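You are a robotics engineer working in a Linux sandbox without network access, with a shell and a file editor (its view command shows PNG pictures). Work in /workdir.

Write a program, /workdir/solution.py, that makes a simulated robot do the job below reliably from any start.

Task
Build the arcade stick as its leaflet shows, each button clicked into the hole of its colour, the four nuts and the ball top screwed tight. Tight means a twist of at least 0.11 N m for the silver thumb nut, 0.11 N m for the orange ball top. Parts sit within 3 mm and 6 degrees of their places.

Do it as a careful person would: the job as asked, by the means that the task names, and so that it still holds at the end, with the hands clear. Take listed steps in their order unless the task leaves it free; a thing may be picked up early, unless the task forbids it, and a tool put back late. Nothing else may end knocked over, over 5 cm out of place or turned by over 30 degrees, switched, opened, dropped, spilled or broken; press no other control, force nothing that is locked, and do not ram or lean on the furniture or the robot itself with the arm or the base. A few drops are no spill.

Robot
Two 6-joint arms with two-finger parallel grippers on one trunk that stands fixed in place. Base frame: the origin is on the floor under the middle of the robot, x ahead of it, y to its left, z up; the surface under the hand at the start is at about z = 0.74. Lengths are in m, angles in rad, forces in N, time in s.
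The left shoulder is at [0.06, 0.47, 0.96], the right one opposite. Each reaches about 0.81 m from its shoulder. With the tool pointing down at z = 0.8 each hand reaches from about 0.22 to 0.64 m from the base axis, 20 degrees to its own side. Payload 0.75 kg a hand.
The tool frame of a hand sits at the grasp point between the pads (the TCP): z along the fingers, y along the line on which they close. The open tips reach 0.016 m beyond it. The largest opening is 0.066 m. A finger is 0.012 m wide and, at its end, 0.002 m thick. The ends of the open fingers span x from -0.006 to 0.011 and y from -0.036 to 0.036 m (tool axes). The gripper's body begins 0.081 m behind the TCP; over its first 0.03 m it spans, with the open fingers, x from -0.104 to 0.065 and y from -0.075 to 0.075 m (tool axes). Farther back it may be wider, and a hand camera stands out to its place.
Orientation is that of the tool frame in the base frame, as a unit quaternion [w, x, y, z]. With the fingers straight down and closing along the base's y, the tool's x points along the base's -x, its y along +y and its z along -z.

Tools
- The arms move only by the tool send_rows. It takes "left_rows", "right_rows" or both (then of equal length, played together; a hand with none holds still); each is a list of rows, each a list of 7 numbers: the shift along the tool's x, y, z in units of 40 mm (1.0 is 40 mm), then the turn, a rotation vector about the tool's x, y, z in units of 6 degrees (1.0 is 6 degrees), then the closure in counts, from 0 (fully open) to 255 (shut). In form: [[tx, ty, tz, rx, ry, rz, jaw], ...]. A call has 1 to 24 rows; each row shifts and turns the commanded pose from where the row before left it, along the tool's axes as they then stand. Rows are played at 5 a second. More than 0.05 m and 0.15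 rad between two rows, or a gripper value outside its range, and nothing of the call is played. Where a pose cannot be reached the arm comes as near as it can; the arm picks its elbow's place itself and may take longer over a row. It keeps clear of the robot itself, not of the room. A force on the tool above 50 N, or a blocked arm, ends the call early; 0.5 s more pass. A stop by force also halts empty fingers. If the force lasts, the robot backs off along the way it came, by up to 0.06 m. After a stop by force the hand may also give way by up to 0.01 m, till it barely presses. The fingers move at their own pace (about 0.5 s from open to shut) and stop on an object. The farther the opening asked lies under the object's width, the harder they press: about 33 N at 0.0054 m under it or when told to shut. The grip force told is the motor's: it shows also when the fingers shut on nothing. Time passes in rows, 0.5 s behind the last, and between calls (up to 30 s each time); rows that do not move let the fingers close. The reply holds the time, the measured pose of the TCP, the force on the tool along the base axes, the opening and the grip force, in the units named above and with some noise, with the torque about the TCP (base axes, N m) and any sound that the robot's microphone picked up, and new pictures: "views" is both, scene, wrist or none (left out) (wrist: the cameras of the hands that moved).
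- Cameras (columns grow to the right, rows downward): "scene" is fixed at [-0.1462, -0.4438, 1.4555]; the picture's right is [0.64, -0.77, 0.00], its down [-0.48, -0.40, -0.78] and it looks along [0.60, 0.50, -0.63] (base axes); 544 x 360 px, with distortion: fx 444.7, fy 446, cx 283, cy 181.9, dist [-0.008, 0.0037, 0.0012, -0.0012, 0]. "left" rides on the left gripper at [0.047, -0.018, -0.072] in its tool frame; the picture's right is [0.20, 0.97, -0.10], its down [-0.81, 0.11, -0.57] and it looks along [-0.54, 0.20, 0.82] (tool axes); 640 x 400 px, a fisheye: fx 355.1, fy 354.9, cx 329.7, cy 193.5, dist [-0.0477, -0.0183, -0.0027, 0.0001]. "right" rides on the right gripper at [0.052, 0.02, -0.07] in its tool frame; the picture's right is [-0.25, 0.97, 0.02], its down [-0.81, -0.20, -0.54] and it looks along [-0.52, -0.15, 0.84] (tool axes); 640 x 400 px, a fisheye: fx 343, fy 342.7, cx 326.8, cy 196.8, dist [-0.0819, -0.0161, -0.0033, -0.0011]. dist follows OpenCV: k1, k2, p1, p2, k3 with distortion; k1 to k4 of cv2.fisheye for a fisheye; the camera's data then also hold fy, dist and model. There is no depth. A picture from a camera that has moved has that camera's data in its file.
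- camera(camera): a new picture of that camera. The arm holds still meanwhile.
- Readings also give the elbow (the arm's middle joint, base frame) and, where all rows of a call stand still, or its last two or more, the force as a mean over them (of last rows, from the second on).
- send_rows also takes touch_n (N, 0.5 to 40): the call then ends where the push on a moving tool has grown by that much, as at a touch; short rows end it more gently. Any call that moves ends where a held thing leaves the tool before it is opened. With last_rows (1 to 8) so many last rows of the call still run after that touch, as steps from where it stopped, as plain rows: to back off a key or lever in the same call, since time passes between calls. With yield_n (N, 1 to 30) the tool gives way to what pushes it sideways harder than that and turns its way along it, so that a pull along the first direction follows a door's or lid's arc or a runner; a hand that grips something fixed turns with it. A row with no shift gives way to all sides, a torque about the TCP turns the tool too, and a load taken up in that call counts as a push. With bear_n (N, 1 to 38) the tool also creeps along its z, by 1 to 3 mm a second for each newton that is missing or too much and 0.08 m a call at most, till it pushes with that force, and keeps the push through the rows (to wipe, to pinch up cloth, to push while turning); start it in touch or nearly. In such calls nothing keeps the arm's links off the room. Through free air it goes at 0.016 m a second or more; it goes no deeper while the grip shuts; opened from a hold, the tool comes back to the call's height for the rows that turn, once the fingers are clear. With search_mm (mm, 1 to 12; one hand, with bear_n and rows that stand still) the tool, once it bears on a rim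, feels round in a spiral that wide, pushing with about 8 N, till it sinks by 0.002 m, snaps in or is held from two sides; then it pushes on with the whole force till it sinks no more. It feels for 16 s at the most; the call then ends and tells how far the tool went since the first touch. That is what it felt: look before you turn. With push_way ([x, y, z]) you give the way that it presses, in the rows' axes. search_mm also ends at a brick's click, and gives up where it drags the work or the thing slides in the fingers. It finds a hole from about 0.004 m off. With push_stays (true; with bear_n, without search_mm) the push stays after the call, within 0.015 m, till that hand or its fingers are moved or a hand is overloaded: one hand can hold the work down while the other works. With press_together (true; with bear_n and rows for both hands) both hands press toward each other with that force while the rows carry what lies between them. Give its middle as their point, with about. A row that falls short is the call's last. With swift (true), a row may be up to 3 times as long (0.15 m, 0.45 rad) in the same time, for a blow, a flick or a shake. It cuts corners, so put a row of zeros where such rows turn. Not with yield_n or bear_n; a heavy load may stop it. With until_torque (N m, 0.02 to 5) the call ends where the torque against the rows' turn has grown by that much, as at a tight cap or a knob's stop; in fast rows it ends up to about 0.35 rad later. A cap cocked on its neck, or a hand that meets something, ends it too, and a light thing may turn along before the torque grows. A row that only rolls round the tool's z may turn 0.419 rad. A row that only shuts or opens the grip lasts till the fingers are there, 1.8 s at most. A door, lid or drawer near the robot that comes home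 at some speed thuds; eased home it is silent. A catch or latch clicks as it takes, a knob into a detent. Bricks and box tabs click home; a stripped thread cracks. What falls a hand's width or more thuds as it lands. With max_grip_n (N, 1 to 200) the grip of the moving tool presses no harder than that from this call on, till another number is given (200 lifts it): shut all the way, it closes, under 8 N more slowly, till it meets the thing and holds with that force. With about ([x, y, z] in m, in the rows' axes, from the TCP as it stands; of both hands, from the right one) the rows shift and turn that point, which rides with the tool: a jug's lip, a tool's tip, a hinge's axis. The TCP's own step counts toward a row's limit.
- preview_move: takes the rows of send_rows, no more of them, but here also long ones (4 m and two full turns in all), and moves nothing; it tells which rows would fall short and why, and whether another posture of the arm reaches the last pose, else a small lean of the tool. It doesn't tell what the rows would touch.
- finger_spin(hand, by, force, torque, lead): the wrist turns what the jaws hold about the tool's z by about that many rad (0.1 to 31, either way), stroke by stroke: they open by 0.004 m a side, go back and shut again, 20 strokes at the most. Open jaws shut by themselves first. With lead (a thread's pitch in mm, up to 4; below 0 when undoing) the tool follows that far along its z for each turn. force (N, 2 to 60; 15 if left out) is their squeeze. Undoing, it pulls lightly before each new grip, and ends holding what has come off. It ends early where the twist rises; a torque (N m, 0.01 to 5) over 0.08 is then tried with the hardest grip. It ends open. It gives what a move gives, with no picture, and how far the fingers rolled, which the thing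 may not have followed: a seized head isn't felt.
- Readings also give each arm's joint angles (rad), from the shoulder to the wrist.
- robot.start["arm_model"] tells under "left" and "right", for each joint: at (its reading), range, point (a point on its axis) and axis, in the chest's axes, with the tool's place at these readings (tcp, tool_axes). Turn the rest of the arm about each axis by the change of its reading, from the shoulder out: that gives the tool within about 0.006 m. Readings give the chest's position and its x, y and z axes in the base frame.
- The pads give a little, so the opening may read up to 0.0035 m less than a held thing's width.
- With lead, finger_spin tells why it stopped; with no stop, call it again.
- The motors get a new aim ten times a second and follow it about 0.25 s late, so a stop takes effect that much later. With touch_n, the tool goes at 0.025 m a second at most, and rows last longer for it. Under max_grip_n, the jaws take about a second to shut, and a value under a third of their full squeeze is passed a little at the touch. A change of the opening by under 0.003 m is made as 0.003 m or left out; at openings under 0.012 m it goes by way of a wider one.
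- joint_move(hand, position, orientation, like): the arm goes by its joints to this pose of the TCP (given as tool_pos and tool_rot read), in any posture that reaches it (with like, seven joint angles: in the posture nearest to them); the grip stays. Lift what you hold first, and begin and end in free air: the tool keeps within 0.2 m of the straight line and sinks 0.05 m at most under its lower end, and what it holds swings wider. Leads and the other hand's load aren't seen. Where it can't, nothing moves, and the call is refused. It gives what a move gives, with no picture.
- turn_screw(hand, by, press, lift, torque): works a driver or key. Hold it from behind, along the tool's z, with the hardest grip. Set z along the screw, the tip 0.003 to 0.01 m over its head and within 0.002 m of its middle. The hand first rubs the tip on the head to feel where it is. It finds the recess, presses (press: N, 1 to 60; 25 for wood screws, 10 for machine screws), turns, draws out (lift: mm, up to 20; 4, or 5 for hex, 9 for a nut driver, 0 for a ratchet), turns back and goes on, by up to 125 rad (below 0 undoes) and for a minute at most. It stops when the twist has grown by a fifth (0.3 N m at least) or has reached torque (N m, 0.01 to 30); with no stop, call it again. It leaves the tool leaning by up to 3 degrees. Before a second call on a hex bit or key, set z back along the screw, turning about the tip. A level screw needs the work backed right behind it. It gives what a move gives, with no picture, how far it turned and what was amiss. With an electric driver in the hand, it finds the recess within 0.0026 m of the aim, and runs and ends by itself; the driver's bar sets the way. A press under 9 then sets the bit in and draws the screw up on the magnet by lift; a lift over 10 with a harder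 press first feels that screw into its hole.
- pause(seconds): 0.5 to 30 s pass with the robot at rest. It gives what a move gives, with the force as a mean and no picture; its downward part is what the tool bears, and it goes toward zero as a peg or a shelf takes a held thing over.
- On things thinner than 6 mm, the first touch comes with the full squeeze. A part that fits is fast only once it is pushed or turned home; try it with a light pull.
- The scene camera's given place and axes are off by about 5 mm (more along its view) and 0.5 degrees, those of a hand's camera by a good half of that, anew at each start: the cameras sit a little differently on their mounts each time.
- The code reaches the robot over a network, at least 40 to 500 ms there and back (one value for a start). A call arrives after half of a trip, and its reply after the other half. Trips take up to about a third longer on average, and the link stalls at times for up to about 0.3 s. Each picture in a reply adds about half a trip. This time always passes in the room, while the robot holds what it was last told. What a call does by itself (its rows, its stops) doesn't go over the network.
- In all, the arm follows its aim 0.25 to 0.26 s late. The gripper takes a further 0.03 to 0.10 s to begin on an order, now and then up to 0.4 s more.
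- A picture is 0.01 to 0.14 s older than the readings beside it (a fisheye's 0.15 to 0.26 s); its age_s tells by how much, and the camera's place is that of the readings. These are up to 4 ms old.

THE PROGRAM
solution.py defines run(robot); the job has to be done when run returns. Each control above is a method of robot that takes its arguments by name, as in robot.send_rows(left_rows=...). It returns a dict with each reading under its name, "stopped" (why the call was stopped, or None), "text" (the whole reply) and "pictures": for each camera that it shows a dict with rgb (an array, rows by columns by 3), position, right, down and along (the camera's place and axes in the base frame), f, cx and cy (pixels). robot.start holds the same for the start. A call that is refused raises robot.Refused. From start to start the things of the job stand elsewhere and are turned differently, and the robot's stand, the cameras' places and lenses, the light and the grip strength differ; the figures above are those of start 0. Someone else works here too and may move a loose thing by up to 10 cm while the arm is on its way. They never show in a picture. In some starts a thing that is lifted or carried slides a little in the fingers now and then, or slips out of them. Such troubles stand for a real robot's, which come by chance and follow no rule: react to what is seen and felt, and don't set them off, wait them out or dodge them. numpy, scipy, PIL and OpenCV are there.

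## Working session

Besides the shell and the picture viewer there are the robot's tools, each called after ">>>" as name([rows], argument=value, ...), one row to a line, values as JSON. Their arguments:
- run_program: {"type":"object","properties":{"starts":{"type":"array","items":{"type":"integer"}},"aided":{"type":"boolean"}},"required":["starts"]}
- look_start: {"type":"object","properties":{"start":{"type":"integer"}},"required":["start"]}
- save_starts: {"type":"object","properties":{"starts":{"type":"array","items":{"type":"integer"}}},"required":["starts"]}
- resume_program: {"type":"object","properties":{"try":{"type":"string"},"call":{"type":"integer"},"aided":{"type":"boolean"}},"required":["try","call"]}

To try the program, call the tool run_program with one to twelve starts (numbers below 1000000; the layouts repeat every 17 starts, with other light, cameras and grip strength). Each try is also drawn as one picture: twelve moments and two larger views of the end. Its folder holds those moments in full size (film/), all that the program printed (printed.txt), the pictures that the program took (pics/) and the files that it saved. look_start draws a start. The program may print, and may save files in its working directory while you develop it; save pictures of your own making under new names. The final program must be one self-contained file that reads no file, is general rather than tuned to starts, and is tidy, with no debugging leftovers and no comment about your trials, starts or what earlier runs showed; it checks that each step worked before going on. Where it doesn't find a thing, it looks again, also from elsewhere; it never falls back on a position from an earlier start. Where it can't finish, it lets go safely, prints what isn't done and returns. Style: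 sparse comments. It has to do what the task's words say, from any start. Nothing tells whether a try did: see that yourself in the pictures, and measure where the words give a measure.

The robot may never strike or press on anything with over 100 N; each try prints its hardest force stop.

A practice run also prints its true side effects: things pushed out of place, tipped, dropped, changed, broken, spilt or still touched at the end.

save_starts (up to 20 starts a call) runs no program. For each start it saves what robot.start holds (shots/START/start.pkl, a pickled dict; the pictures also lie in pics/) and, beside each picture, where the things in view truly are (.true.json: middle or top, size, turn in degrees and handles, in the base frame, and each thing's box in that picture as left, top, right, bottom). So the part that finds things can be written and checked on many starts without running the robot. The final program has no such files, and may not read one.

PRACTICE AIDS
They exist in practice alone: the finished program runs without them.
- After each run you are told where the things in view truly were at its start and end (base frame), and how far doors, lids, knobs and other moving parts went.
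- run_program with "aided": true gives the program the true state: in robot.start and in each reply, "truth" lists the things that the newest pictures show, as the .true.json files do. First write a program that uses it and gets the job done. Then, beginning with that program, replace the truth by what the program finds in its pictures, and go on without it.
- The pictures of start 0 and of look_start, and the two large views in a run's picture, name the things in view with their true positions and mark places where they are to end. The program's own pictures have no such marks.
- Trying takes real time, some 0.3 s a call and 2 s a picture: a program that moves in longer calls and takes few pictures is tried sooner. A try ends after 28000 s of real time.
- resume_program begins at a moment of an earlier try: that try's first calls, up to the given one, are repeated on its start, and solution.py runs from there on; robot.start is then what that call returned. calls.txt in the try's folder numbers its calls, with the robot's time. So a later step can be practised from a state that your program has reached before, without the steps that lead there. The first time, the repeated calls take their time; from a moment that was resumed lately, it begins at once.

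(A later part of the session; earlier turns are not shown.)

```bash
cd /workdir && ls && wc -l src/*.py dev/*.py
```

```text
dev
mk.py
pics
runs
shots
solution.py
src
start0
up.py
v
    97 src/a_base.py
   119 src/b_shapes.py
   160 src/c_view.py
    97 src/d_kin.py
   107 src/e_parts.py
    52 src/f_calib.py
   375 src/g_find.py
   172 src/h_arm.py
   189 src/i_plan.py
   164 src/j_hands.py
   251 src/k_job.py
    17 dev/boxfit.py
     5 dev/c.py
    15 dev/ed.py
    54 dev/explib.py
     1 dev/fake.py
    12 dev/fing0.py
    44 dev/fing1.py
    25 dev/fing2.py
    17 dev/fr.py
     7 dev/full.py
    17 dev/geo.py
    60 dev/geom.py
    69 dev/harness.py
    14 dev/insp.py
    40 dev/kin1.py
    26 dev/kin2.py
    53 dev/lib.py
     9 dev/mont.py
     9 dev/n.py
    20 dev/pan0.py
    48 dev/pan1.py
    19 dev/plan0.py
    13 dev/plan1.py
    15 dev/plot.py
    36 dev/stagea.py
    21 dev/stageb.py
    25 dev/sv.py
    13 dev/t.py
    14 dev/top.py
    15 dev/x1.py
    19 dev/x2.py
    12 dev/x3.py
     7 dev/x4.py
    12 dev/x5.py
    17 dev/x6.py
  2583 total
```

```bash
cd /workdir && cat src/k_job.py
```

```text
# For each threaded part: its pitch, and the squeeze (N) for running it down and for tightening it.
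THREADS = {"nut": (0.8 * MM, 11, 200), "ball": (1.0 * MM, 8, 11)}
THREAD_LENGTH = 5.8 * 2 * np.pi
TIGHT, SLIPPING = 0.18, 0.14


class Step:
    """A part's place on the case, and the heights (mm) above it at which it meets its guide and is let go."""

    def __init__(self, kind, place, level, entry, release):
        self.kind, self.place, self.entry, self.release = kind, vec(*place, level), entry * UP, release * UP
        self.thing, self.done = None, False


def leaflet():
    """The steps stage by stage; within a stage the order is free."""
    top = RIM + PLATE
    buttons = [Step(colour, place, top - 20.3, 20.3, 12) for colour, place in HOLES]
    return [[Step("board", PINS, PIN_BED, 10, 0)], [Step("lever", SEAT, FLOOR, 10, 0)], [Step("panel", (0, 0), RIM, 13.5, 0)],
            [Step("nut", stud, top, 10.5, 4.5) for stud in STUDS[::-1]], buttons[:8], buttons[8:],
            [Step("sleeve", SEAT, FLOOR + COLLAR_TOP, 34.5, 20)], [Step("washer", SEAT, top, 27.5, 8)],
            [Step("ball", SEAT, FLOOR + SHOULDER, 10, 5)]]


class Job(Hands):
    def __init__(self, robot):
        super().__init__(robot)
        self.stages, self.astray = leaflet(), False

    def build(self):
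        for attempt in range(3):
            try:
                if self.world.backdrop is None:
                    self.survey()
            except Trouble:
                if attempt == 2:
                    raise
        for stage in self.stages:
            waiting, troubles, upset = [step for step in stage if not step.done], 0, None
            while waiting:
                try:
                    if upset is not None:
                        self.recover(upset.kind)
                    upset = None
                    checkpoint(self)  # DEV
                    self.mount(waiting[0])
                    waiting.pop(0).done = True
                except Trouble as trouble:
                    print(f"Setback: {trouble}")
                    setback(self, trouble)  # DEV
                    troubles, upset = troubles + 1, upset or waiting[0]
                    self.astray |= isinstance(trouble, Astray)
                    if troubles > 6 + len(stage):
                        raise
                    if troubles % 3 == 0:
                        waiting.append(waiting.pop(0))

    def mount(self, step):
        if step.thing is None or step.thing.seat is None:
            step.thing = self.bring(step)
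        if step.kind in BUTTONS:
            self.click(step.thing)
        elif step.kind in SCREWED:
            self.screw(step.thing)
        self.inspect(step.thing)

    def empty_hands(self):
        """Takes back what is still held to where it came from, and lifts the fingers clear."""
        arm = self.busy
        if arm is not None and arm.holding:
            arm.move(arm.drawn_in(arm.tool + 0.04 * UP), pace=0.015)
            self.put_down(arm, arm.origin)
        elif arm is not None:
            if arm.load is not None:
                arm.load.pose, arm.load, self.astray = arm.origin, None, True
            self.let_go(arm)

    def recover(self, kind):
        self.empty_hands()
        if self.astray:
            self.look_around(kind)
            self.astray = False

    def retire(self):
        for _ in range(3):
            try:
                self.empty_hands()
                return self.engage(None)
            except Trouble as trouble:
                print(f"Setback: {trouble}")

    def bring(self, step):
        """Puts a part of the step's kind on its seat, unless one has fallen there."""
        world, seat = self.world, Pose(step.place * self.world.size)
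        things = [thing for thing in world.of_kind(step.kind) if thing.seat is None]
        if not things:
            raise Astray(f"no loose {step.kind} was found")
        for thing in things:
            off = (world.case.pose @ seat).inv @ thing.pose
            askew = wrap(off.yaw, 2 * np.pi / SYMMETRY.get(step.kind, 360))
            if norm(off.p[:2]) < 3 * MM and off.p[2] < (step.release[2] + 3) * MM and max(off.tilt, abs(askew)) < 0.1:
                thing.seat = flat_pose(seat.p, off.yaw - askew)
                return thing
        leg = self.fetch(things, world.case.pose @ seat + step.release * world.size)
        thing, seat = leg.arm.load, Pose(seat.p, world.case.pose.R.T @ leg.end.R)
        self.lower(leg.arm, seat, step.entry * world.size, step.release * world.size)
        self.let_go(leg.arm)
        thing.seat, thing.pose = seat, world.case.pose @ seat
        return thing

    def lower(self, arm, seat, entry, release):
        """Lines the load up over its seat by sight and lowers it past the height at which it meets its guide."""
        world, thing = self.world, arm.load

        def mouth():
            return world.case.pose @ seat @ arm.hold.inv + entry

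        def height():
            log('  at', (arm.tool(FINGERTIP) - mouth()(FINGERTIP)) / MM)  # DEV
            return (arm.tool.p - mouth().p)[2]

        for _ in range(3):
            if thing is world.panel:
                self.travel(arm, mouth() + 0.045 * UP)
                self.check_hold(arm, arm.look())
            else:
                view = self.view_work(arm, world.case.pose(seat.p), mouth())
                self.check_hold(arm, view)
                world.follow_work(view, thing)
            self.travel(arm, mouth() + 0.014 * UP)
            for width in (1.5 * MM, 2.5 * MM):
                arm.reach(mouth() + 4 * MM * UP, 1.2 * MM, 2)
                height()  # DEV
                arm.move(mouth() - MM * UP, pace=0.004, free=False, push=1.5)
                if height() > -2 * MM:
                    arm.rub(mouth(), width)
                if height() < -MM:
                    arm.move(mouth() - entry + release, pace=0.004, free=False, push=2)
                    if height() < (release - entry)[2] + 3 * MM:
                        return
                arm.move(mouth() + 8 * MM * UP, pace=0.01)
        raise Trouble(f"the {thing.kind} did not go in")

    def click(self, thing):
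        """Presses a button with the shut fingertips, harder and harder, until it is heard to snap in."""
        arm, goal = plan_press(self.world, self.arms, thing, self.busy)
        arm.jaw = 4 * MM
        self.travel(arm, goal + 0.014 * UP)
        arm.reach(goal + 5 * MM * UP, 2.5 * MM, 2)
        arm.clicks, heights = 0, []
        for force in (8, 20, 30, 38):
            reply = arm.move(goal, pace=0.004, free=False, push=force)
            heights.append((arm.tool(FINGERTIP) - goal(FINGERTIP))[2])
            log('  pressed', force, (arm.tool(FINGERTIP) - goal(FINGERTIP)) / MM, reply[arm.side + '_force'])  # DEV
            if arm.clicks or heights[-1] < -5 * MM:
                break
        arm.move(goal + 0.02 * UP, pace=0.01)
        if abs(heights[-1]) > 5 * MM:
            thing.seat = None
            raise Astray(f"the {thing.kind} button is not in its hole")
        if not arm.clicks and heights[0] - heights[-1] < 0.8 * MM:
            raise Trouble(f"the {thing.kind} button did not click")

    def screw(self, thing):
        """Runs a part down its thread with a light grip that slips if it seats, then tightens it step by step."""
        world, (pitch, light, firm) = self.world, THREADS[thing.kind]
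        arm, grip, yaw, sweep = plan_strokes(world, self.arms, thing)
        log('STROKES', arm.side, grip.lean / DEG, sweep)  # DEV
        home, row, twists = thing.pose.p, 0.2 if grip.lean else 0.42, [0.0] * 3

        def frame(angle):
            rise = pitch * max(THREAD_LENGTH - thing.turned - angle, 0) / (2 * np.pi)
            return flat_pose(world.case.pose(thing.seat.p) + rise * UP, yaw - angle)

        def follow():
            """The case creeps on the mat, but the part is always midway between the pads."""
            across = arm.tool.R[:, 1] * FLAT
            world.put_work(world.face.pose + across * (across @ (arm.tool(grip.pad) - thing.pose.p)))

        def swing(start, end, tool, step, back=0 * UP, **options):
            angles = np.linspace(start, end, int(abs(end - start) / step) + 2)[1:]
            reply = arm.move(*[frame(a) @ tool + back * a / sweep for a in angles], pace=1, swift=True, **options)
            if end: log('  swing', thing.turned, end, (frame(end) @ tool).inv(arm.tool.p) / MM, reply[arm.side + '_finger_force'], reply[arm.side + '_moment'][2], (thing.pose.p - home)[:2] / MM)  # DEV
            return reply[arm.side + "_moment"][2]

        def tight():
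            return min(twists[-2:]) > TIGHT or np.mean(twists[-3:]) > SLIPPING and min(twists[-3:]) > SLIPPING / 2

        arm.jaw = grip.opening
        self.travel(arm, frame(0) @ grip.tool + 8 * MM * UP)
        arm.reach(frame(0) @ grip.tool, 1.5 * MM)
        limit = max(thing.turned, THREAD_LENGTH) + 3 * np.pi
        while True:
            running, angle = thing.turned < THREAD_LENGTH - 0.3, 0.0
            arm.grip(0, max_grip_n=light if running else firm)
            if abs(arm.opening + MM - grip.width) > 4 * MM:
                thing.seat, thing.turned = None, 0.0
                raise Astray(f"the {thing.kind} is not on its thread")
            follow()
            held = frame(0).inv @ arm.tool
            if running:
                angle = min(sweep, THREAD_LENGTH - thing.turned)
                arm.drags.append(swing(0, angle, held, row, 0.15 * (home - thing.pose.p) * FLAT, free=False))
            while not running and angle < sweep - 0.1 and not tight():
                start, angle = angle, min(angle + (0.1 if twists[-1] > TIGHT else 0.4), sweep)
                twists.append(swing(start, angle, held, row, free=False) - np.median(arm.drags))
            follow()
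            thing.turned += angle
            if tight() or thing.turned > limit:
                break
            swing(angle, 0, grip.tool, max(row, 0.3), jaw=grip.opening)
        self.let_go(arm)
        if not tight():
            raise Trouble(f"the {thing.kind} did not get tight")

    def inspect(self, thing):
        """Looks whether a part sits on its seat."""
        world, arm = self.world, self.busy or min(self.arms, key=lambda arm: norm(arm.shoulder - thing.pose.p))
        if thing.kind in BUTTONS:
            return
        arm.jaw = WIDEST
        view = self.view_work(arm, thing.pose.p, arm.tool)
        if thing is world.panel:
            fit = Fit([view.without(world.hidden_by(thing))], thing.shape, thing.pose, [4 * MM] * 3 + [0.04] * 3, (14, 8, 4, 2))
            sits = abs(fit.pose.p - thing.pose.p)[2] < 4 * MM and fit.pose.tilt < 1.5 * DEG
        else:
            world.follow_work(view, thing)
            view = view.without(world.hidden_by(thing))
            pose = scan([view], thing.shape, [thing.pose], np.arange(12)[:, None] * MM * UP, MM)[0]
            fit = max((Fit([view], thing.shape, start, [0.2 * MM, 0.2 * MM, 3 * MM] + [0.005] * 3, (5, 3, 2))
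                       for start in (thing.pose, pose)), key=merit)
            sits = norm(fit.pose.p - thing.pose.p) < 3 * MM
        note('inspect', view, thing, fit)  # DEV
        if not sits or fit.support < 0.33:
            thing.seat = None
            raise Astray(f"the {thing.kind} does not sit in its place")
        if thing is world.panel:
            world.put_work(flat_pose(fit.pose.p, fit.pose.yaw))


def run(robot):
    job = Job(robot)
    try:
        job.build()
    except Trouble as trouble:
        print(f"Giving up: {trouble}")
    job.retire()
    undone = [step.kind for stage in job.stages for step in stage if not step.done]
    print("Not done: " + ", ".join(undone) if undone else "The arcade stick is assembled.")
```

```bash
cd /workdir && cat src/j_hands.py
```

```text
# Where each hand looks from: x, y, z, then yaw, lean and roll in degrees.
LOOKOUTS = {
    "left": ((.28, .4, .99, 0, -10, 0), (.44, .38, .98, 0, 0, 0), (.53, .22, .97, -10, 10, 0), (.43, .1, .96, -10, 0, 0),
             (.27, .12, .98, 0, -10, 0), (.45, .2, .95, 70, 0, 0), (.33, .3, .88, -20, 25, 0),
             (.35, .33, .96, -85, 5, 0), (.52, .2, .93, -80, 10, 15), (.5, .48, .94, -90, 0, 0)),
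    "right": ((.28, -.32, .98, 0, -10, 0), (.44, -.33, .98, 0, 0, 0), (.53, -.2, .97, 0, 10, 0),
              (.42, -.06, .96, 10, 0, 0), (.27, -.05, .98, 0, -10, 0), (.4, -.12, .95, -70, 0, 0),
              (.33, -.22, .88, 25, 25, 0), (.33, -.27, .96, 85, 5, 0), (.52, -.06, .93, 80, 15, -15),
              (.53, -.3, .94, 90, 0, 0))}
DETOURS = np.array([(0, 0, 0, 0, 0, 0), (-.02, .04, -.015, 15, 0, 0), (-.01, -.04, -.015, -15, 8, 0)])


def lookout(x, y, z, yaw, lean, roll):
    pose = hand_pose((x, y, z), yaw * DEG, lean * DEG)
    return pose @ Pose(R=turn(-EX * roll * DEG))


class Hands:
    """Looking, fetching and carrying with two arms, one at a time."""

    def __init__(self, robot):
        self.arms = [Arm(robot, side) for side in ("left", "right")]
        self.world, self.busy, self.tours = World(), None, 0

    def rest(self, arm):
        return hand_pose(arm.shoulder + vec(0.28, 0, 0.01), 0)

    def tour(self, arm):
        """Pictures from all of an arm's lookouts, which lie a little elsewhere each time."""
        poses = [arm.drawn_in(lookout(*(spot + DETOURS[self.tours % len(DETOURS)]))) for spot in LOOKOUTS[arm.side]]
        arm.jaw, views = WIDEST, []
        arm.jump(poses[0])
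        for pose in poses:
            if arm.margins(pose).min() > -0.1:
                arm.move(pose, pose)
                views.append(arm.look())
        arm.move(self.rest(arm))
        return views

    def survey(self):
        self.arms[0].jump(self.rest(self.arms[0]))
        views = []
        for arm in self.arms[::-1]:
            own = self.tour(arm)
            arm.find_mount(own)
            for view in own:
                arm.settle(view)
                view.mask_fingers()
            balance(arm, own)
            views += own
        self.tours += 1
        if not self.world.take_stock(views):
            raise Trouble("the case or the panel was not found")
        log('survey', len(self.world.things), self.world.scale, [arm.offsets / DEG for arm in self.arms])  # DEV

    def look_around(self, kind):
        self.engage(None)
        self.world.review([view for arm in self.arms for view in self.tour(arm)], kind)
        self.tours += 1
        log('looked around', [(t.kind, (t.pose.p / MM).round().tolist(), round(t.pose.tilt / DEG)) for t in self.world.of_kind(kind) if t.seat is None], len(self.world.things))  # DEV

    def engage(self, arm):
        """Sends the other arm to its rest."""
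        if self.busy not in (None, arm):
            self.travel(self.busy, self.rest(self.busy))
        self.busy = arm

    def travel(self, arm, goal):
        """Goes to a pose over the things in between, as low as is safe."""
        self.engage(arm)
        room, goal = Room(self.world, arm.load), arm.drawn_in(goal)
        for rise in np.arange(0, 0.16, 0.012):
            height = max(arm.tool.p[2], goal.p[2]) + rise
            over = [arm.drawn_in(pose + UP * (height - pose.p[2])) for pose in (arm.tool, goal)]
            if room.clear(arm, [arm.forward(q + arm.offsets) for q in arm.course(*over, 0.012)], 12 * MM):
                break
        if not arm.in_step:
            arm.move(over[0])
            arm.jump(over[0])
        stairs = [goal + UP * step for step in (0.024, 0.01) if goal.p[2] + step < height - 5 * MM]
        arm.move(*over, over[1], *stairs, goal)

    def look_at(self, arm, point, marks, like, distance):
        """Looks at a point from where many of the marks show, with the hand turned nearly like the given pose."""
        room, outlook, options = Room(self.world, arm.load), arm.outlook(), []
        yaws = np.r_[like.yaw + np.pi + vec(-80, -40, 0, 40, 80) * DEG, heading(point - arm.shoulder)]
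        turns = [like.R] + [hand_pose(point, yaw, lean * DEG).R for yaw in yaws for lean in (-20, -5, 10, 25, 40)]
        for R, farther, aside in itertools.product(turns, (1, 1.25, 1.6), (-0.5, 0, 0.5)):
            pose = arm.gaze(R, point, distance * farther, aside)
            share = outlook.sample(pose.inv(marks)[None])[1].mean()
            options.append((0.3 / (share + 0.02) + norm(turn_of(R @ like.R.T)) + 8 * norm(pose.p - like.p), pose))
        for _, pose in sorted(options, key=first):
            if np.isfinite(strain(arm, pose)) and room.clear(arm, [pose], 10 * MM):
                self.travel(arm, pose)
                return arm.look()
        raise Trouble(f"the {arm.side} hand has no free view")

    def view_work(self, arm, point, like):
        face = self.world.face
        return self.look_at(arm, point, face.pose(face.shape.lines[::3, 0]), like, 0.15)

    def pick(self, arm, thing, grip):
        arm.jaw, shape = grip.opening, thing.shape
        view = self.look_at(arm, (thing.middle + thing.pose(grip.point)) / 2, np.vstack(thing.solids),
                            thing.pose @ grip.tool, 0.12 + shape.height / 2 + shape.radius / 3)
        self.world.misses.append(thing.pose @ grip.tool)
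        self.world.refind(view, thing)
        goal = thing.squared @ grip.tool
        self.travel(arm, goal + 7 * MM * UP)
        arm.reach(goal, (1.2 if thing.kind in SCREWED else 1.8) * MM)
        if (arm.tool.p - goal.p)[2] > 4 * MM:
            raise Trouble(f"the fingers did not get down to the {thing.kind}")
        arm.grip(0, max_grip_n=200)
        log('gripped', thing.kind, arm.opening / MM, grip.width / MM, goal.inv(arm.tool.p) / MM)  # DEV
        if abs(arm.opening + 1.5 * MM - grip.width) > 4 * MM:
            raise Trouble(f"the fingers missed the {thing.kind}")
        hold = arm.tool.inv @ thing.pose
        arm.load, arm.hold, arm.grasp, arm.origin = thing, hold - EY * hold(grip.point)[1], grip, thing.pose
        arm.move(goal + 0.035 * UP, pace=0.015)
        self.world.misses.pop()
        self.check_hold(arm, arm.look())

    def check_hold(self, arm, view):
        """Sees how the load sits in the fingers; a slip is believed only where it fits clearly better."""
        thing = arm.load
        thing.pose = view.tool @ arm.hold
        frame = flat_pose(thing.pose(arm.grasp.point), heading(view.tool.R[:, 1]))
        firm = Fit([view], thing.shape, thing.pose, [0.3 * MM, MM, 0.3 * MM, 0.002, 0.002, 0.02], (8, 5, 3, 2), frame)
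        slid = Fit([view], thing.shape, thing.pose, [0.5 * MM, 3 * MM, 3 * MM, 0.03, 0.01, 0.05], (16, 10, 6, 4, 2), frame)
        fit = slid if slid.support > firm.support + 0.08 else firm
        note('hold', view, thing, fit, firm.support, slid.support)  # DEV
        if fit.support > 0.45:
            thing.pose, arm.hold = fit.pose, view.tool.inv @ fit.pose

    def let_go(self, arm):
        if arm.load is not None:
            arm.load.pose, arm.load = arm.tool @ arm.hold, None
        opening = arm.jaw if arm.jaw > arm.opening - MM else min(arm.opening + 9 * MM, WIDEST)
        arm.move(arm.drawn_in(arm.tool + 0.03 * UP), pace=0.015, jaw=opening)

    def put_down(self, arm, pose):
        thing, goal = arm.load, pose @ arm.hold.inv
        self.travel(arm, goal + 0.012 * UP)
        arm.move(goal + 4 * MM * UP, pace=0.01)
        arm.move(goal - 0.5 * MM * UP, pace=0.004, free=False, push=1.5)
        self.let_go(arm)
        thing.pose = Pose(thing.pose.p * FLAT + pose.p * UP, pose.R)

    def fetch(self, things, goal):
        """Gets one of these parts into a hand that can bring it to the goal; gives the last leg of the way."""
        for _ in range(4):
            leg, thing = min(((plan_leg(self.world, self.arms, thing, goal), thing) for thing in things),
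                             key=lambda plan: plan[0].cost)
            if not np.isfinite(leg.cost):
                raise Astray(f"there is no way to bring the {thing.kind} to its place")
            log('LEG', thing.kind, leg.arm.side, round(leg.grip.lean / DEG), leg.final, leg.start.p / MM, leg.end.p / MM, leg.cost)  # DEV
            thing.pose, things = leg.start, [thing]
            self.pick(leg.arm, thing, leg.grip)
            if leg.final:
                return leg
            self.put_down(leg.arm, leg.end)
        raise Trouble(f"the {things[0].kind} did not get within reach")
```

```bash
cd /workdir && cat src/i_plan.py
```

```text
LEANS = np.array([0, 8, 16, 24, 32, 40, 46, 52, 58, 64, -12, -24, -36, -46, -56]) * DEG
SYMMETRY = {"board": 2, "lever": 4, "panel": 1}
RELAY_COST, STROKE_STEP = 2.5, 6 * DEG
CASE_PIECES = ([box((a[0], 0.97 * b[0]), (a[1], 0.97 * b[1]), (RIM,)) for a, b in sides((-125, 125), (-80, 80), 0)]
               + [ring(3, STUD_TOP, stud, 6) for stud in STUDS] + [box((-125, 125), (-80, 80), (FLOOR,))])


class Grip:
    """A way to hold a part: where the pads meet it (mm), how wide it is there and how the hand stands to it."""

    def __init__(self, size, point, width, yaw, lean, pad, spare=7, cost=0.0, final=True):
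        self.point, self.width, self.lean, self.cost, self.final = vec(*point) * size, width * size, lean, cost, final
        self.opening = min(self.width + 2 * spare * MM, WIDEST)
        self.pad = vec(pad[0], 0, pad[1]) * MM
        self.tool = hand_pose(self.point, yaw, lean) @ Pose(-self.pad)


def hole_grips(size, pairs, cost):
    """Grips on the panel with each finger in a hole."""
    grips = []
    for pair, lean, side in itertools.product(pairs, LEANS, (-np.pi / 2, np.pi / 2)):
        a, b = (vec(*HOLES[index][1], PLATE / 2) for index in pair)
        grips.append(Grip(size, (a + b) / 2, norm(a - b) - 28.5, heading(a - b) + side, lean, (3, 10), cost=cost))
    return grips


def grips_of(kind, size, tilt=0.0):
    if kind == "panel":
        return hole_grips(size, ((0, 3), (1, 2)), 0) + hole_grips(size, ((0, 1), (0, 2)), 1)
    if kind == "board":
        return ([Grip(size, (0, 0, 8), 30, yaw, lean, (3, 13.5)) for yaw in (0, np.pi) for lean in LEANS]
                + [Grip(size, (0, y, 8), 44, np.pi / 2, lean, (3, 13.5), 5, 0.7, False)
                   for y in (-11.5, 11.5) for lean in LEANS])
    if kind == "lever":
        return [Grip(size, (0, 0, 62), 9, yaw * DEG, lean, (2, 8), 10) for yaw in range(0, 90, 15) for lean in LEANS]
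    height, width, pad = {"nut": (10, 19, (3, 11.5)), "ball": (17, 34.2, (2, 9)), "sleeve": (24, 13, (3, 12.5)),
                          "washer": (1, 36, (3, 13)), "white": (21.2, 27, (3, 12))}.get(kind, (21.2, 33, (3, 12)))
    if tilt > 2.3:
        return [Grip(size, (0, 0, 11), width - 5.2, 0, lean * DEG, pad) for lean in (-145, -135, -125, 125, 135, 145)]
    grips = [Grip(size, (0, 0, height), width, 0, lean, pad) for lean in LEANS]
    if kind in SCREWED:
        grips[0] = Grip(size, (0, 0, height), width, 0, 0, (0, pad[1]))
    return grips + [Grip(size, (0, 0, height), width, 0, tilt, pad, final=False)] * bool(tilt > 0.5)


@functools.lru_cache(64)
def hand_points(opening):
    """Points on the hand in the tool frame, each with the radius that it stands for."""
    solids = finger_solids(opening)
    shares = vec(0, 0.1, 0.2, 0.35, 0.5, 0.75, 1)[:, None, None]
    tips = np.vstack([np.vstack(solid[:4] + shares * (solid[4:] - solid[:4])) for solid in solids[:2]])
    rail, camera = box((-13, 13), np.linspace(-64, 64, 7), (-86,)), box((34, 52), (-16, 0, 16), (-81,))
    wrist = box((-24, 22), (-18, 18), (-115, -140, -165, -190, -210))
    body = np.vstack([rail, camera, wrist, box((-50, -72, -94), (-11, 11), (-114,))]) * MM
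    fingers = np.vstack([tips, *solids[2:]])
    return np.vstack([fingers, body]), np.r_[np.zeros(len(fingers)), np.full(len(body), 18 * MM)]


class Room:
    """The things as upright prisms, for keeping the hand and its load clear of them."""

    def __init__(self, world, handled=None):
        self.world, prisms = world, []
        for thing in world.things:
            solids = [] if thing is handled else thing.solids
            if thing is world.case:
                solids = [thing.pose(solid * world.size) for solid in CASE_PIECES]
            normals = turn(UP * thing.squared.yaw)[:2] @ ring(1, 0, count=12).T
            prisms += [(normals, (solid[:, :2] @ normals).max(0), solid[:, 2].max()) for solid in solids]
        self.normals, self.offsets, self.tops = (np.array(column) for column in zip(*prisms))

    def gaps(self, points, radii):
        near = ((points[0, :2] @ self.normals - self.offsets).max(1) < 0.25) & (self.tops > points[:, 2].min() - 0.03)
        beside = (self.normals[near].transpose(2, 0, 1) @ points[:, :2].T - self.offsets[near].T[..., None]).max(0)
        gaps = np.maximum(beside - radii, points[:, 2] - radii - self.tops[near, None]).min(0, initial=1)
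        behind = self.world.backdrop.inv(points)
        return np.min([gaps, 0.2 * behind[:, 2] - behind[:, 0] - radii + 0.01,
                       np.where(radii > 0, behind[:, 2] - radii, 1)], axis=0)

    def crowding(self, tool, opening, above=-1.0):
        """A cost for how close things come to those parts of the hand that are so far above the fingertips."""
        points, radii = hand_points(opening)
        points = tool(points)
        gap = self.gaps(points, radii)[points[:, 2] > tool(FINGERTIP)[2] + above].min()
        missed = sum((miss.R[:, 1] @ tool.R[:, 1]) ** 4 for miss in self.world.misses if norm(miss.p - tool.p) < 0.015)
        return np.inf if gap < 0 else 4 * np.exp(-gap / (3 * MM)) + 2 * missed

    def clear(self, arm, poses, margin):
        points, radii = hand_points(arm.jaw if arm.load is None else arm.opening)
        if arm.load is not None:
            corners = np.vstack(arm.load.shape.solids)
            spans = [np.linspace(low, high, 2 + int((high - low) / 0.02)) for low, high in zip(corners.min(0), corners.max(0))]
            load = arm.hold(box(*spans))
            points, radii = np.vstack([points, load]), np.r_[radii, np.zeros(len(load))]
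        return all(self.gaps(pose(points), radii).min() > margin for pose in poses)


def strain(arm, tools):
    """How awkward poses are for an arm; infinite where they are out of reach."""
    spare = LONGEST - np.maximum(arm.stretch(tools), arm.stretch(tools + 0.04 * UP))
    margins = arm.margins(tools)
    cost = ((np.pi - tools.tilt) ** 2 * 3 + np.exp(-spare.clip(0) / 0.012) + 0.1 * (np.pi - margins[..., 5])
            + np.exp(-margins.clip(0) / vec(0.03, 0.03, 0.03, 0.25, 0.25, 0.25)).sum(-1))
    return np.where((spare > 3 * MM) & (margins.min(-1) > 0), cost, np.inf)


def ways(room, arms, kind, pose, grips):
    """For each arm and grip that can hold the part at this pose: the cost, and the pose turned to suit."""
    count = SYMMETRY.get(kind, 24 if np.sin(pose.tilt) < 0.5 else 2)
    turns = pose.R @ np.array([turn(UP * 2 * np.pi * k / count) for k in range(count)])
    found = {}
    for arm, grip in itertools.product(arms, grips):
        costs = strain(arm, Pose(pose.p + turns @ grip.tool.p, turns @ grip.tool.R)) + grip.cost
        best = (np.inf, None)
        for k in np.argsort(costs):
            if costs[k] + 0.1 < best[0]:
                turned = Pose(pose.p, turns[k])
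                best = min(best, (costs[k] + room.crowding(turned @ grip.tool, grip.opening), turned), key=first)
        if best[1] is not None:
            found[arm, grip] = best
    return found


class Leg:
    """One arm takes a part from its start to an end with one grip."""

    def __init__(self, starts, ends, final=True):
        self.cost, self.final = np.inf, final
        for key, (cost, start) in starts.items():
            if key in ends and cost + ends[key][0] < self.cost:
                (self.arm, self.grip), self.start, self.end, self.cost = key, start, ends[key][1], cost + ends[key][0]


def cheapest(found, count):
    return sorted(found, key=lambda key: found[key][0])[:count]


def plan_leg(world, arms, thing, goal):
    """The leg to the goal or, where that is hard, to a bare spot from which it is easy."""
    room, kind, pose = Room(world, thing), thing.kind, thing.squared
    grips = grips_of(kind, world.size, pose.tilt)
    starts = ways(room, arms, kind, pose, grips)
    if kind in REVERSIBLE and pose.tilt > 0.5:
        for key, way in ways(room, arms, kind, pose.turned(turn(UP * np.pi), thing.middle), grips).items():
            starts[key] = min(way, starts.get(key, way), key=first)
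    ends = ways(room, arms, kind, goal, [grip for grip in grips if grip.final])
    best, detour, on_head = Leg(starts, ends), RELAY_COST * (2 if kind == "ball" else 1), pose.tilt > 2.3
    if kind == "panel" or not starts or not (ends or on_head):
        return best
    giver, taker = cheapest(starts, 1)[0], cheapest(ends or starts, 1)[0]
    if on_head or best.cost > starts[giver][0] + ends[taker][0] + detour:
        for spot in world.bare_spots(thing, [giver[0], taker[0]]):
            stops = {}
            for arm, grip in cheapest(starts, 12) + cheapest(ends, 12):
                stops.update(ways(room, [arm], kind, spot, [grip]))
            leg = Leg(starts, stops, False)
            leg.cost += detour + (0 if on_head else Leg(stops, ends).cost)
            best = min(best, leg, key=lambda leg: leg.cost)
    return best


def plan_strokes(world, arms, thing):
    """The arm and grip that turn a part farthest at a stroke, the part's heading at its start, and its sweep."""
    room, place, options = Room(world, thing), world.case.pose(thing.seat.p), []
    yaws = -STROKE_STEP * np.arange(round(2 * np.pi / STROKE_STEP))
    turns = np.array([turn(UP * yaw) for yaw in yaws])
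    for arm, grip in itertools.product(arms, grips_of(thing.kind, world.size)):
        tools = Pose(place + turns @ grip.tool.p, turns @ grip.tool.R)
        joints = arm.inverse(tools)
        good = np.isfinite(strain(arm, tools)) & (arm.stretch(tools) < LONGEST - 8 * MM)
        good[good] = [room.crowding(Pose(p, R), grip.opening, 0.01) < 1 for p, R in zip(tools.p[good], tools.R[good])]
        linked = good & np.roll(good, -1) & (abs(np.roll(joints, -1, 0) - joints).max(1) < 3 * STROKE_STEP)
        for run, in ndimage.find_objects(ndimage.label(np.tile(linked, 2))[0]):
            sweep = (run.stop - run.start) * STROKE_STEP
            options.append((1 / sweep + 0.6 * grip.lean ** 2, (arm, grip, -run.start * STROKE_STEP, sweep)))
    if not options:
        raise Trouble(f"no hand can turn the {thing.kind}")
    return min(options, key=first)[1]


def plan_press(world, arms, thing, handy):
    """The arm and pose that bear on a button most nearly upright; the wrist is stiff only in the arm's own plane."""
    room, top, options = Room(world, thing), thing.pose(2 * thing.shape.middle), []
    for arm, lean in itertools.product(arms, LEANS[LEANS >= 0]):
        pose = hand_pose(top, heading(top - arm.shoulder), lean) @ Pose(-FINGERTIP)
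        options.append((strain(arm, pose) + room.crowding(pose, 0) + 0.7 * (arm is not handy), (arm, pose)))
    return min(options, key=first)[1]
```

```bash
cd /workdir && cat src/h_arm.py src/d_kin.py src/a_base.py
```

```text
WIDEST, PICTURE_AGE = 0.066, 0.35
SAG = vec(0, -18, -8, 0, 0, 0) * 1e-3
FRICTION = vec(5.5, 13, 8, 2.5, 3, 6) * 1e-3
STIFFNESS = vec(43, 265, 227, 10.4, 37, 10.4)


class Trouble(Exception):
    """A step did not work out and has to be looked at again."""


class Astray(Trouble):
    """A thing is not where it was believed to be."""


class Arm(Linkage):
    """Moves one arm by true poses, aiming beyond them by what its soft joints are learnt to lag."""

    def __init__(self, robot, side):
        super().__init__(robot.start, side)
        self.robot, self.jaw, self.clicks, self.drags = robot, WIDEST, 0, []
        self.load = self.hold = self.grasp = self.origin = self.last_view = None
        self.read(robot.start)
        self.lag = np.c_[SAG, FRICTION]
        self.lag_doubt = np.tile(np.diag([4e-3, 1e-3]) ** 2, (6, 1, 1))
        self.aim, self.in_step = self.q + SAG, False

    def read(self, reply):
        self.q, self.opening = self.inverse(self.told_tool(reply)), reply[self.side + "_width"]

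    @property
    def tool(self):
        return self.forward(self.q + self.offsets)

    @property
    def holding(self):
        return self.load is not None and self.opening > 3 * MM

    def call(self, control, **arguments):
        try:
            reply = getattr(self.robot, control)(**arguments)
        except self.robot.Refused as refusal:
            self.lose_step()
            raise Trouble(f"the {self.side} arm refused: {refusal}") from None
        self.read(reply)
        self.clicks += any(sound in reply["text"].partition("heard")[2] for sound in ("snap", "click"))
        return reply

    def send(self, rows, **options):
        closure = int(np.clip(round(255 * (1 - self.jaw / WIDEST)), 0, 255))
        return self.call("send_rows", **{self.side + "_rows": [[*map(float, row), closure] for row in rows]}, **options)

    def lose_step(self):
        self.aim, self.in_step = self.q + self.lag[:, 0], False
        self.lag_doubt[:, 0, 0] += 0.01 ** 2

    def jump(self, goal):
        """Goes there by the joints, after which the robot's own aim is known again."""
        aim = self.inverse(goal) - self.offsets + SAG
        pose = self.forward(aim)
        self.call("joint_move", hand=self.side, position=pose.p.tolist(),
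                  orientation=np.roll(Rotation.from_matrix(pose.R).as_quat(), 1).tolist(),
                  like=np.insert(aim * self.signs, 2, 0).tolist())
        self.aim, self.in_step, self.lag[:, 0] = aim, True, SAG

    def course(self, start, goal, pace):
        """Joint angles that take the tool along a straight line while the wrist's joints turn evenly."""
        ends = [self.inverse(pose) for pose in (start, goal)]
        count = int(max(norm(goal.p - start.p), 0.3 * abs(ends[1] - ends[0]).max()) / pace) + 1
        course = np.linspace(*ends, count + 1)[1:]
        for q, point in zip(course, np.linspace(start.p, goal.p, count + 1)[1:-1]):
            for _ in range(4):
                q[:3] = self.inverse(self.drawn_in(Pose(point, self.forward(q).R)))[:3]
        return course - self.offsets

    def rows_to(self, aim, swift):
        aim = np.clip(aim, JOINT_LOW - JOINT_SPARE, JOINT_HIGH + JOINT_SPARE)
        step = self.forward(self.aim).inv @ self.forward(aim)
        count = int(max(norm(step.p) / 0.048, norm(turn_of(step.R)) / (0.43 if swift else 0.145))) + 1
        poses = [self.forward(q) for q in np.linspace(self.aim, aim, count + 1)]
        self.aim = aim
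        steps = [a.inv @ b for a, b in zip(poses, poses[1:])]
        return [np.r_[step.p / 0.04, turn_of(step.R) / (6 * DEG)] for step in steps]

    def give(self, q, force):
        """How far the joints yield when the fingertips push with this force."""
        tool, frames = self.frames(q + self.offsets)
        return (np.cross(tool(FINGERTIP) - frames[:, 0], force) * frames[:, 1]).sum(1) / STIFFNESS

    def play(self, aims, jaw=None, **options):
        """Sends joint aims as rows, after setting the jaw if one is given."""
        rows = [row for aim in aims for row in self.rows_to(aim, "swift" in options)]
        if jaw is not None:
            self.jaw, rows = jaw, [np.zeros(6)] + rows
        for start in range(0, len(rows), 24):
            reply = self.send(rows[start:start + 24], **options)
            if reply["stopped"] or "short" in reply["text"]:
                self.lose_step()
                raise Trouble(f"the {self.side} arm: {reply['stopped'] or 'out of reach'}")
            if self.load is not None and not self.holding:
                raise Trouble(f"the {self.load.kind} slipped out of the fingers")
        return reply

    def rub(self, goal, width):
        """While the arm bears down, the wrist alone sweeps the fingertips over a small square about the goal."""
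        tool, frames = self.frames(self.q + self.offsets)
        levers = np.cross(frames[3:5, 1], tool(FINGERTIP) - frames[3:5, 0])[:, :2]
        middle = self.aim.copy()
        middle[3:5] = self.q[3:5] + self.lag[3:5, 0] + np.linalg.solve(levers.T, (goal(FINGERTIP) - tool(FINGERTIP))[:2])
        slow = np.r_[-1, np.linspace(-1, 1, 20), -0.3, 0]
        fast = np.r_[0, np.resize([1, 1, -1, -1], 20), 0, 0]
        sweep = np.c_[slow, fast] * (width / norm(levers) + self.lag[3:5, 1])
        return self.play([middle + np.r_[0, 0, 0, turns, 0] for turns in sweep])

    def move(self, *goals, pace=0.04, free=True, push=0.0, **options):
        course = [q for a, b in zip((self.tool,) + goals, goals) for q in self.course(a, b, pace)]
        before, turning, way, aims = self.q, self.q, np.zeros(6), []
        for q in course:
            moved = abs(q - turning) > 6e-4
            way, turning = np.where(moved, np.sign(q - turning), way), np.where(moved, q, turning)
            aims.append(q + self.lag[:, 0] + way * self.lag[:, 1])
        aims.insert(-1, aims[-1] - 0.5 * way * self.lag[:, 1])
        aims += [aims[-1] + self.give(course[-1], -UP * force) for force in np.linspace(0, push, int(push / 4 + 1.9))[1:]]
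        reply = self.play(aims, **options)
        if free:
            self.learn_lag(course[-1] - self.q, way, abs(course[-1] - before)[:5].max())
        return reply

    def reach(self, goal, tolerance, tries=4):
        """Comes down on the goal until it is met; from one side the friction repeats itself."""
        for _ in range(tries):
            if norm((self.tool(FINGERTIP) - goal(FINGERTIP)) / (tolerance, tolerance, 1.5 * MM)) < 1:
                break
            self.move(goal + 3 * MM * UP, goal, pace=0.01)

    def learn_lag(self, shortfall, way, travel):
        self.lag_doubt[:, 0, 0] += (8e-4 + 0.02 * min(travel, 0.3)) ** 2
        self.lag_doubt[:, 1, 1] += 1.5e-4 ** 2
        effect = np.c_[np.ones(6), way]
        spread = np.einsum("jab,jb->ja", self.lag_doubt, effect)
        gain = spread / ((spread * effect).sum(1) + (2e-3 + 0.02 * min(travel, 0.1)) ** 2)[:, None] * abs(way)[:, None]
        self.lag += gain * np.clip(shortfall, -0.03, 0.03)[:, None]
        self.lag[:, 1] = np.clip(self.lag[:, 1], 0.4 * FRICTION, 2 * FRICTION)
        self.lag_doubt -= gain[:, :, None] * spread[:, None, :]

    def grip(self, opening, **options):
        self.jaw = opening
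        return self.send([np.zeros(6)], **options)

    def gaze(self, R, point, distance, aside=0.0):
        """The tool's pose, turned by R, that shows the point in the free band above the fingertips."""
        return Pose(point - R @ self.mount(distance * unit(vec(aside, -0.41, 1))), R)

    def look(self):
        time.sleep(PICTURE_AGE)
        view = self.view(self.robot.camera(camera=self.side)["pictures"][self.side], self.opening)
        view.mask_fingers()
        self.q, self.last_view = view.joints, view
        return view

    def outlook(self):
        """A view in the tool's frame, to tell what the fingers and the load would hide."""
        view = copy.copy(self.last_view)
        view.tool, view.pose, view.opening = Pose(), self.mount, max(self.jaw, self.opening)
        view.mask_fingers()
        return view.without([self.hold(solid) for solid in self.load.shape.solids] if self.load else [], 3)


def hand_pose(point, yaw, lean=0.0):
    """Fingers down, the camera looking along yaw, the tips leaning that way by lean."""
    return Pose(point, turn(UP * yaw) @ turn(EY * (np.pi - lean)))


UPPER_ARM, FOREARM, HAND, LONGEST = vec(0.06, 0, 0.3), 0.3, 0.2, 0.598
JOINT_AXES = (UP, EY, EY, UP, EY, UP)
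JOINT_LOW = vec(-2.85, -1.45, 0.48, -1.95, 0.2, -2.89)
JOINT_HIGH = vec(2.85, 1.21, 2.65, 1.95, 2.04, 2.89)
JOINT_SPARE = vec(0.15, 0.01, 0.15, 0.15, 0.12, 0.12)
FINGERTIP = vec(3, 0, 16) * MM


def finger_solids(opening):
    """Convex pieces of both fingers in the tool frame."""
    tip = np.vstack([box((-2, 7.9), (0, 2), (16,)), box((-18.6, 17), (4.5, 22.3), (-30,))])
    root = np.vstack([box((-17, 16.5), (3.5, 22), (-24,)), box((-20, 19), (4, 27), (-33,)),
                      box((-26, 26), (4, 29), (-45, -52)), box((-26, 22), (4, 20), (-75,))])
    return [(solid * MM + EY * opening / 2) * vec(1, side, 1) for solid in (tip, root) for side in (1, -1)]


def finger_outline(opening):
    y = opening / 2 / MM
    sides = (((-18.6, y + 4.55, -30), (-2, y, 16), 20), ((-1.5, y, 16.1), (7.4, y, 16.1), 8),
             ((7.9, y + 1.95, 16), (14.7, y + 17.2, -18.5), 20))
    return Shape(MM, lines=[straight_edge(a * vec(1, side, 1), b * vec(1, side, 1), -side * DARKER, count)
                            for a, b, count in sides for side in (1, -1)])


class Linkage:
    """One arm's geometry, its joints' zero errors and the place of its camera."""

    def __init__(self, start, side):
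        self.side = side
        self.signs = vec(-1, 1, 1, -1, 1, -1) if side == "left" else np.ones(6)
        self.shoulder = vec(*start["arm_model"][side]["point"][1]) + start["chest position"]
        self.offsets, self.gain = np.zeros(6), np.ones(3)
        self.told_mount = self.told_tool(start).inv @ self.told_camera(start["pictures"][side])
        self.mount = self.told_mount

    def told_tool(self, reading):
        joints = np.delete(reading[self.side + "_joint angles"], 2) * self.signs
        return Pose(reading[self.side + "_tool_pos"], self.forward(joints).R)

    @staticmethod
    def told_camera(picture):
        return Pose(picture["position"], turn(turn_of(np.c_[picture["right"], picture["down"], picture["along"]])))

    def frames(self, q):
        pose, frames = Pose(self.shoulder), []
        for axis, angle, link in zip(JOINT_AXES, q, (0 * UP, UPPER_ARM, FOREARM * UP, 0 * UP, 0 * UP, HAND * UP)):
            frames.append((pose.p, pose.R @ axis))
            R = pose.R @ turn(axis * angle)
            pose = Pose(pose.p + R @ link, R)
        return pose, np.array(frames)

    def forward(self, q):
        return self.frames(q)[0]

    def inverse(self, pose):
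        wrist = pose.p - HAND * pose.axis - self.shoulder
        upper, kink = norm(UPPER_ARM), np.arctan2(UPPER_ARM[0], UPPER_ARM[2])
        bend = np.arccos(np.clip((norm(wrist) ** 2 - upper ** 2 - FOREARM ** 2) / (2 * upper * FOREARM), -1, 1))
        lean = (np.arctan2(norm(wrist[..., :2]), wrist[..., 2])
                - np.arctan2(FOREARM * np.sin(bend), upper + FOREARM * np.cos(bend)))
        W = Rotation.from_euler("ZY", np.stack([heading(wrist), lean + bend], -1)).inv().as_matrix() @ pose.R
        return np.stack([heading(wrist), lean - kink, bend + kink, heading(W[..., 2]),
                         np.arccos(np.clip(W[..., 2, 2], -1, 1)), np.arctan2(W[..., 2, 1], -W[..., 2, 0])], -1)

    def margins(self, pose):
        q = self.inverse(pose) - self.offsets
        return np.minimum(q - JOINT_LOW, JOINT_HIGH - q)

    def stretch(self, pose):
        return norm(pose.p - HAND * pose.axis - self.shoulder)

    def drawn_in(self, pose):
        """The pose, shifted toward the shoulder if it is beyond the arm's length."""
        wrist = pose.p - HAND * pose.axis - self.shoulder
        return pose - unit(wrist * FLAT) * max(norm(wrist[:2]) - np.sqrt(LONGEST ** 2 - wrist[2] ** 2), 0)

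    def view(self, picture, opening):
        view = View(picture, self, self.inverse(self.told_camera(picture) @ self.told_mount.inv))
        view.opening = opening
        self.settle(view)
        return view

    def settle(self, view):
        view.tool = self.forward(view.joints + self.offsets + view.play)
        view.pose = view.tool @ self.mount

    def find_mount(self, views):
        """The fingers stay put in the picture while the room changes, which shows where the camera sits."""
        steady = copy.copy(views[0])
        steady.rgb = np.percentile([view.rgb for view in views], 75, axis=0).astype(np.float32)
        steady.pose, steady.free = self.told_mount, np.ones_like(steady.free)
        fit = Fit([steady], finger_outline(steady.opening), Pose(), [3 * MM] * 3 + [0.3 * DEG] * 3,
                  (30, 25, 10, 4, 2))
        if fit.support > 0.6:
            self.mount = fit.pose.inv @ self.told_mount
"""Assembles the arcade stick in the order of its leaflet, guided by the two hand cameras."""
import copy
import functools
import itertools
import time

import cv2
import numpy as np
from scipy import ndimage
from scipy.spatial.transform import Rotation

MM = 1e-3
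DEG = np.pi / 180
EX, EY, UP = np.eye(3)
FLAT = EX + EY


def vec(*values):
    return np.array(values, float)


def first(items):
    return items[0]


def norm(v):
    return np.linalg.norm(v, axis=-1)


def unit(v):
    return v / (norm(v)[..., None] + 1e-12)


def turn(v):
    return cv2.Rodrigues(np.asarray(v, float))[0]


def turn_of(matrix):
    return Rotation.from_matrix(matrix).as_rotvec()


def turn_onto(a, b):
    axis = np.cross(a, b)
    return turn(unit(axis) * np.arctan2(norm(axis), a @ b))


def wrap(angle, period=2 * np.pi):
    return (angle + period / 2) % period - period / 2


def heading(v):
    return np.arctan2(v[..., 1], v[..., 0])


class Pose:
    def __init__(self, p=(0, 0, 0), R=None):
        self.p = np.array(p, float)
        self.R = np.eye(3) if R is None else R

    def __call__(self, points):
        return np.asarray(points) @ self.R.T + self.p

    def __matmul__(self, other):
        return Pose(self(other.p), self.R @ other.R)

    def __add__(self, shift):
        return Pose(self.p + shift, self.R)

    def __sub__(self, shift):
        return Pose(self.p - shift, self.R)

    @property
    def inv(self):
        return Pose(-self.p @ self.R, self.R.T)

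    @property
    def axis(self):
        return self.R[..., 2]

    @property
    def yaw(self):
        return heading(self.R[:, 0])

    @property
    def tilt(self):
        return np.arccos(np.clip(self.R[..., 2, 2], -1, 1))

    def turned(self, R, about=None):
        about = self.p if about is None else about
        return Pose(about + R @ (self.p - about), R @ self.R)

    def toward(self, other, share):
        return Pose(self.p + share * (other.p - self.p), turn(share * turn_of(other.R @ self.R.T)) @ self.R)


def flat_pose(p, yaw=0.0):
    return Pose(p, turn(UP * yaw))
```

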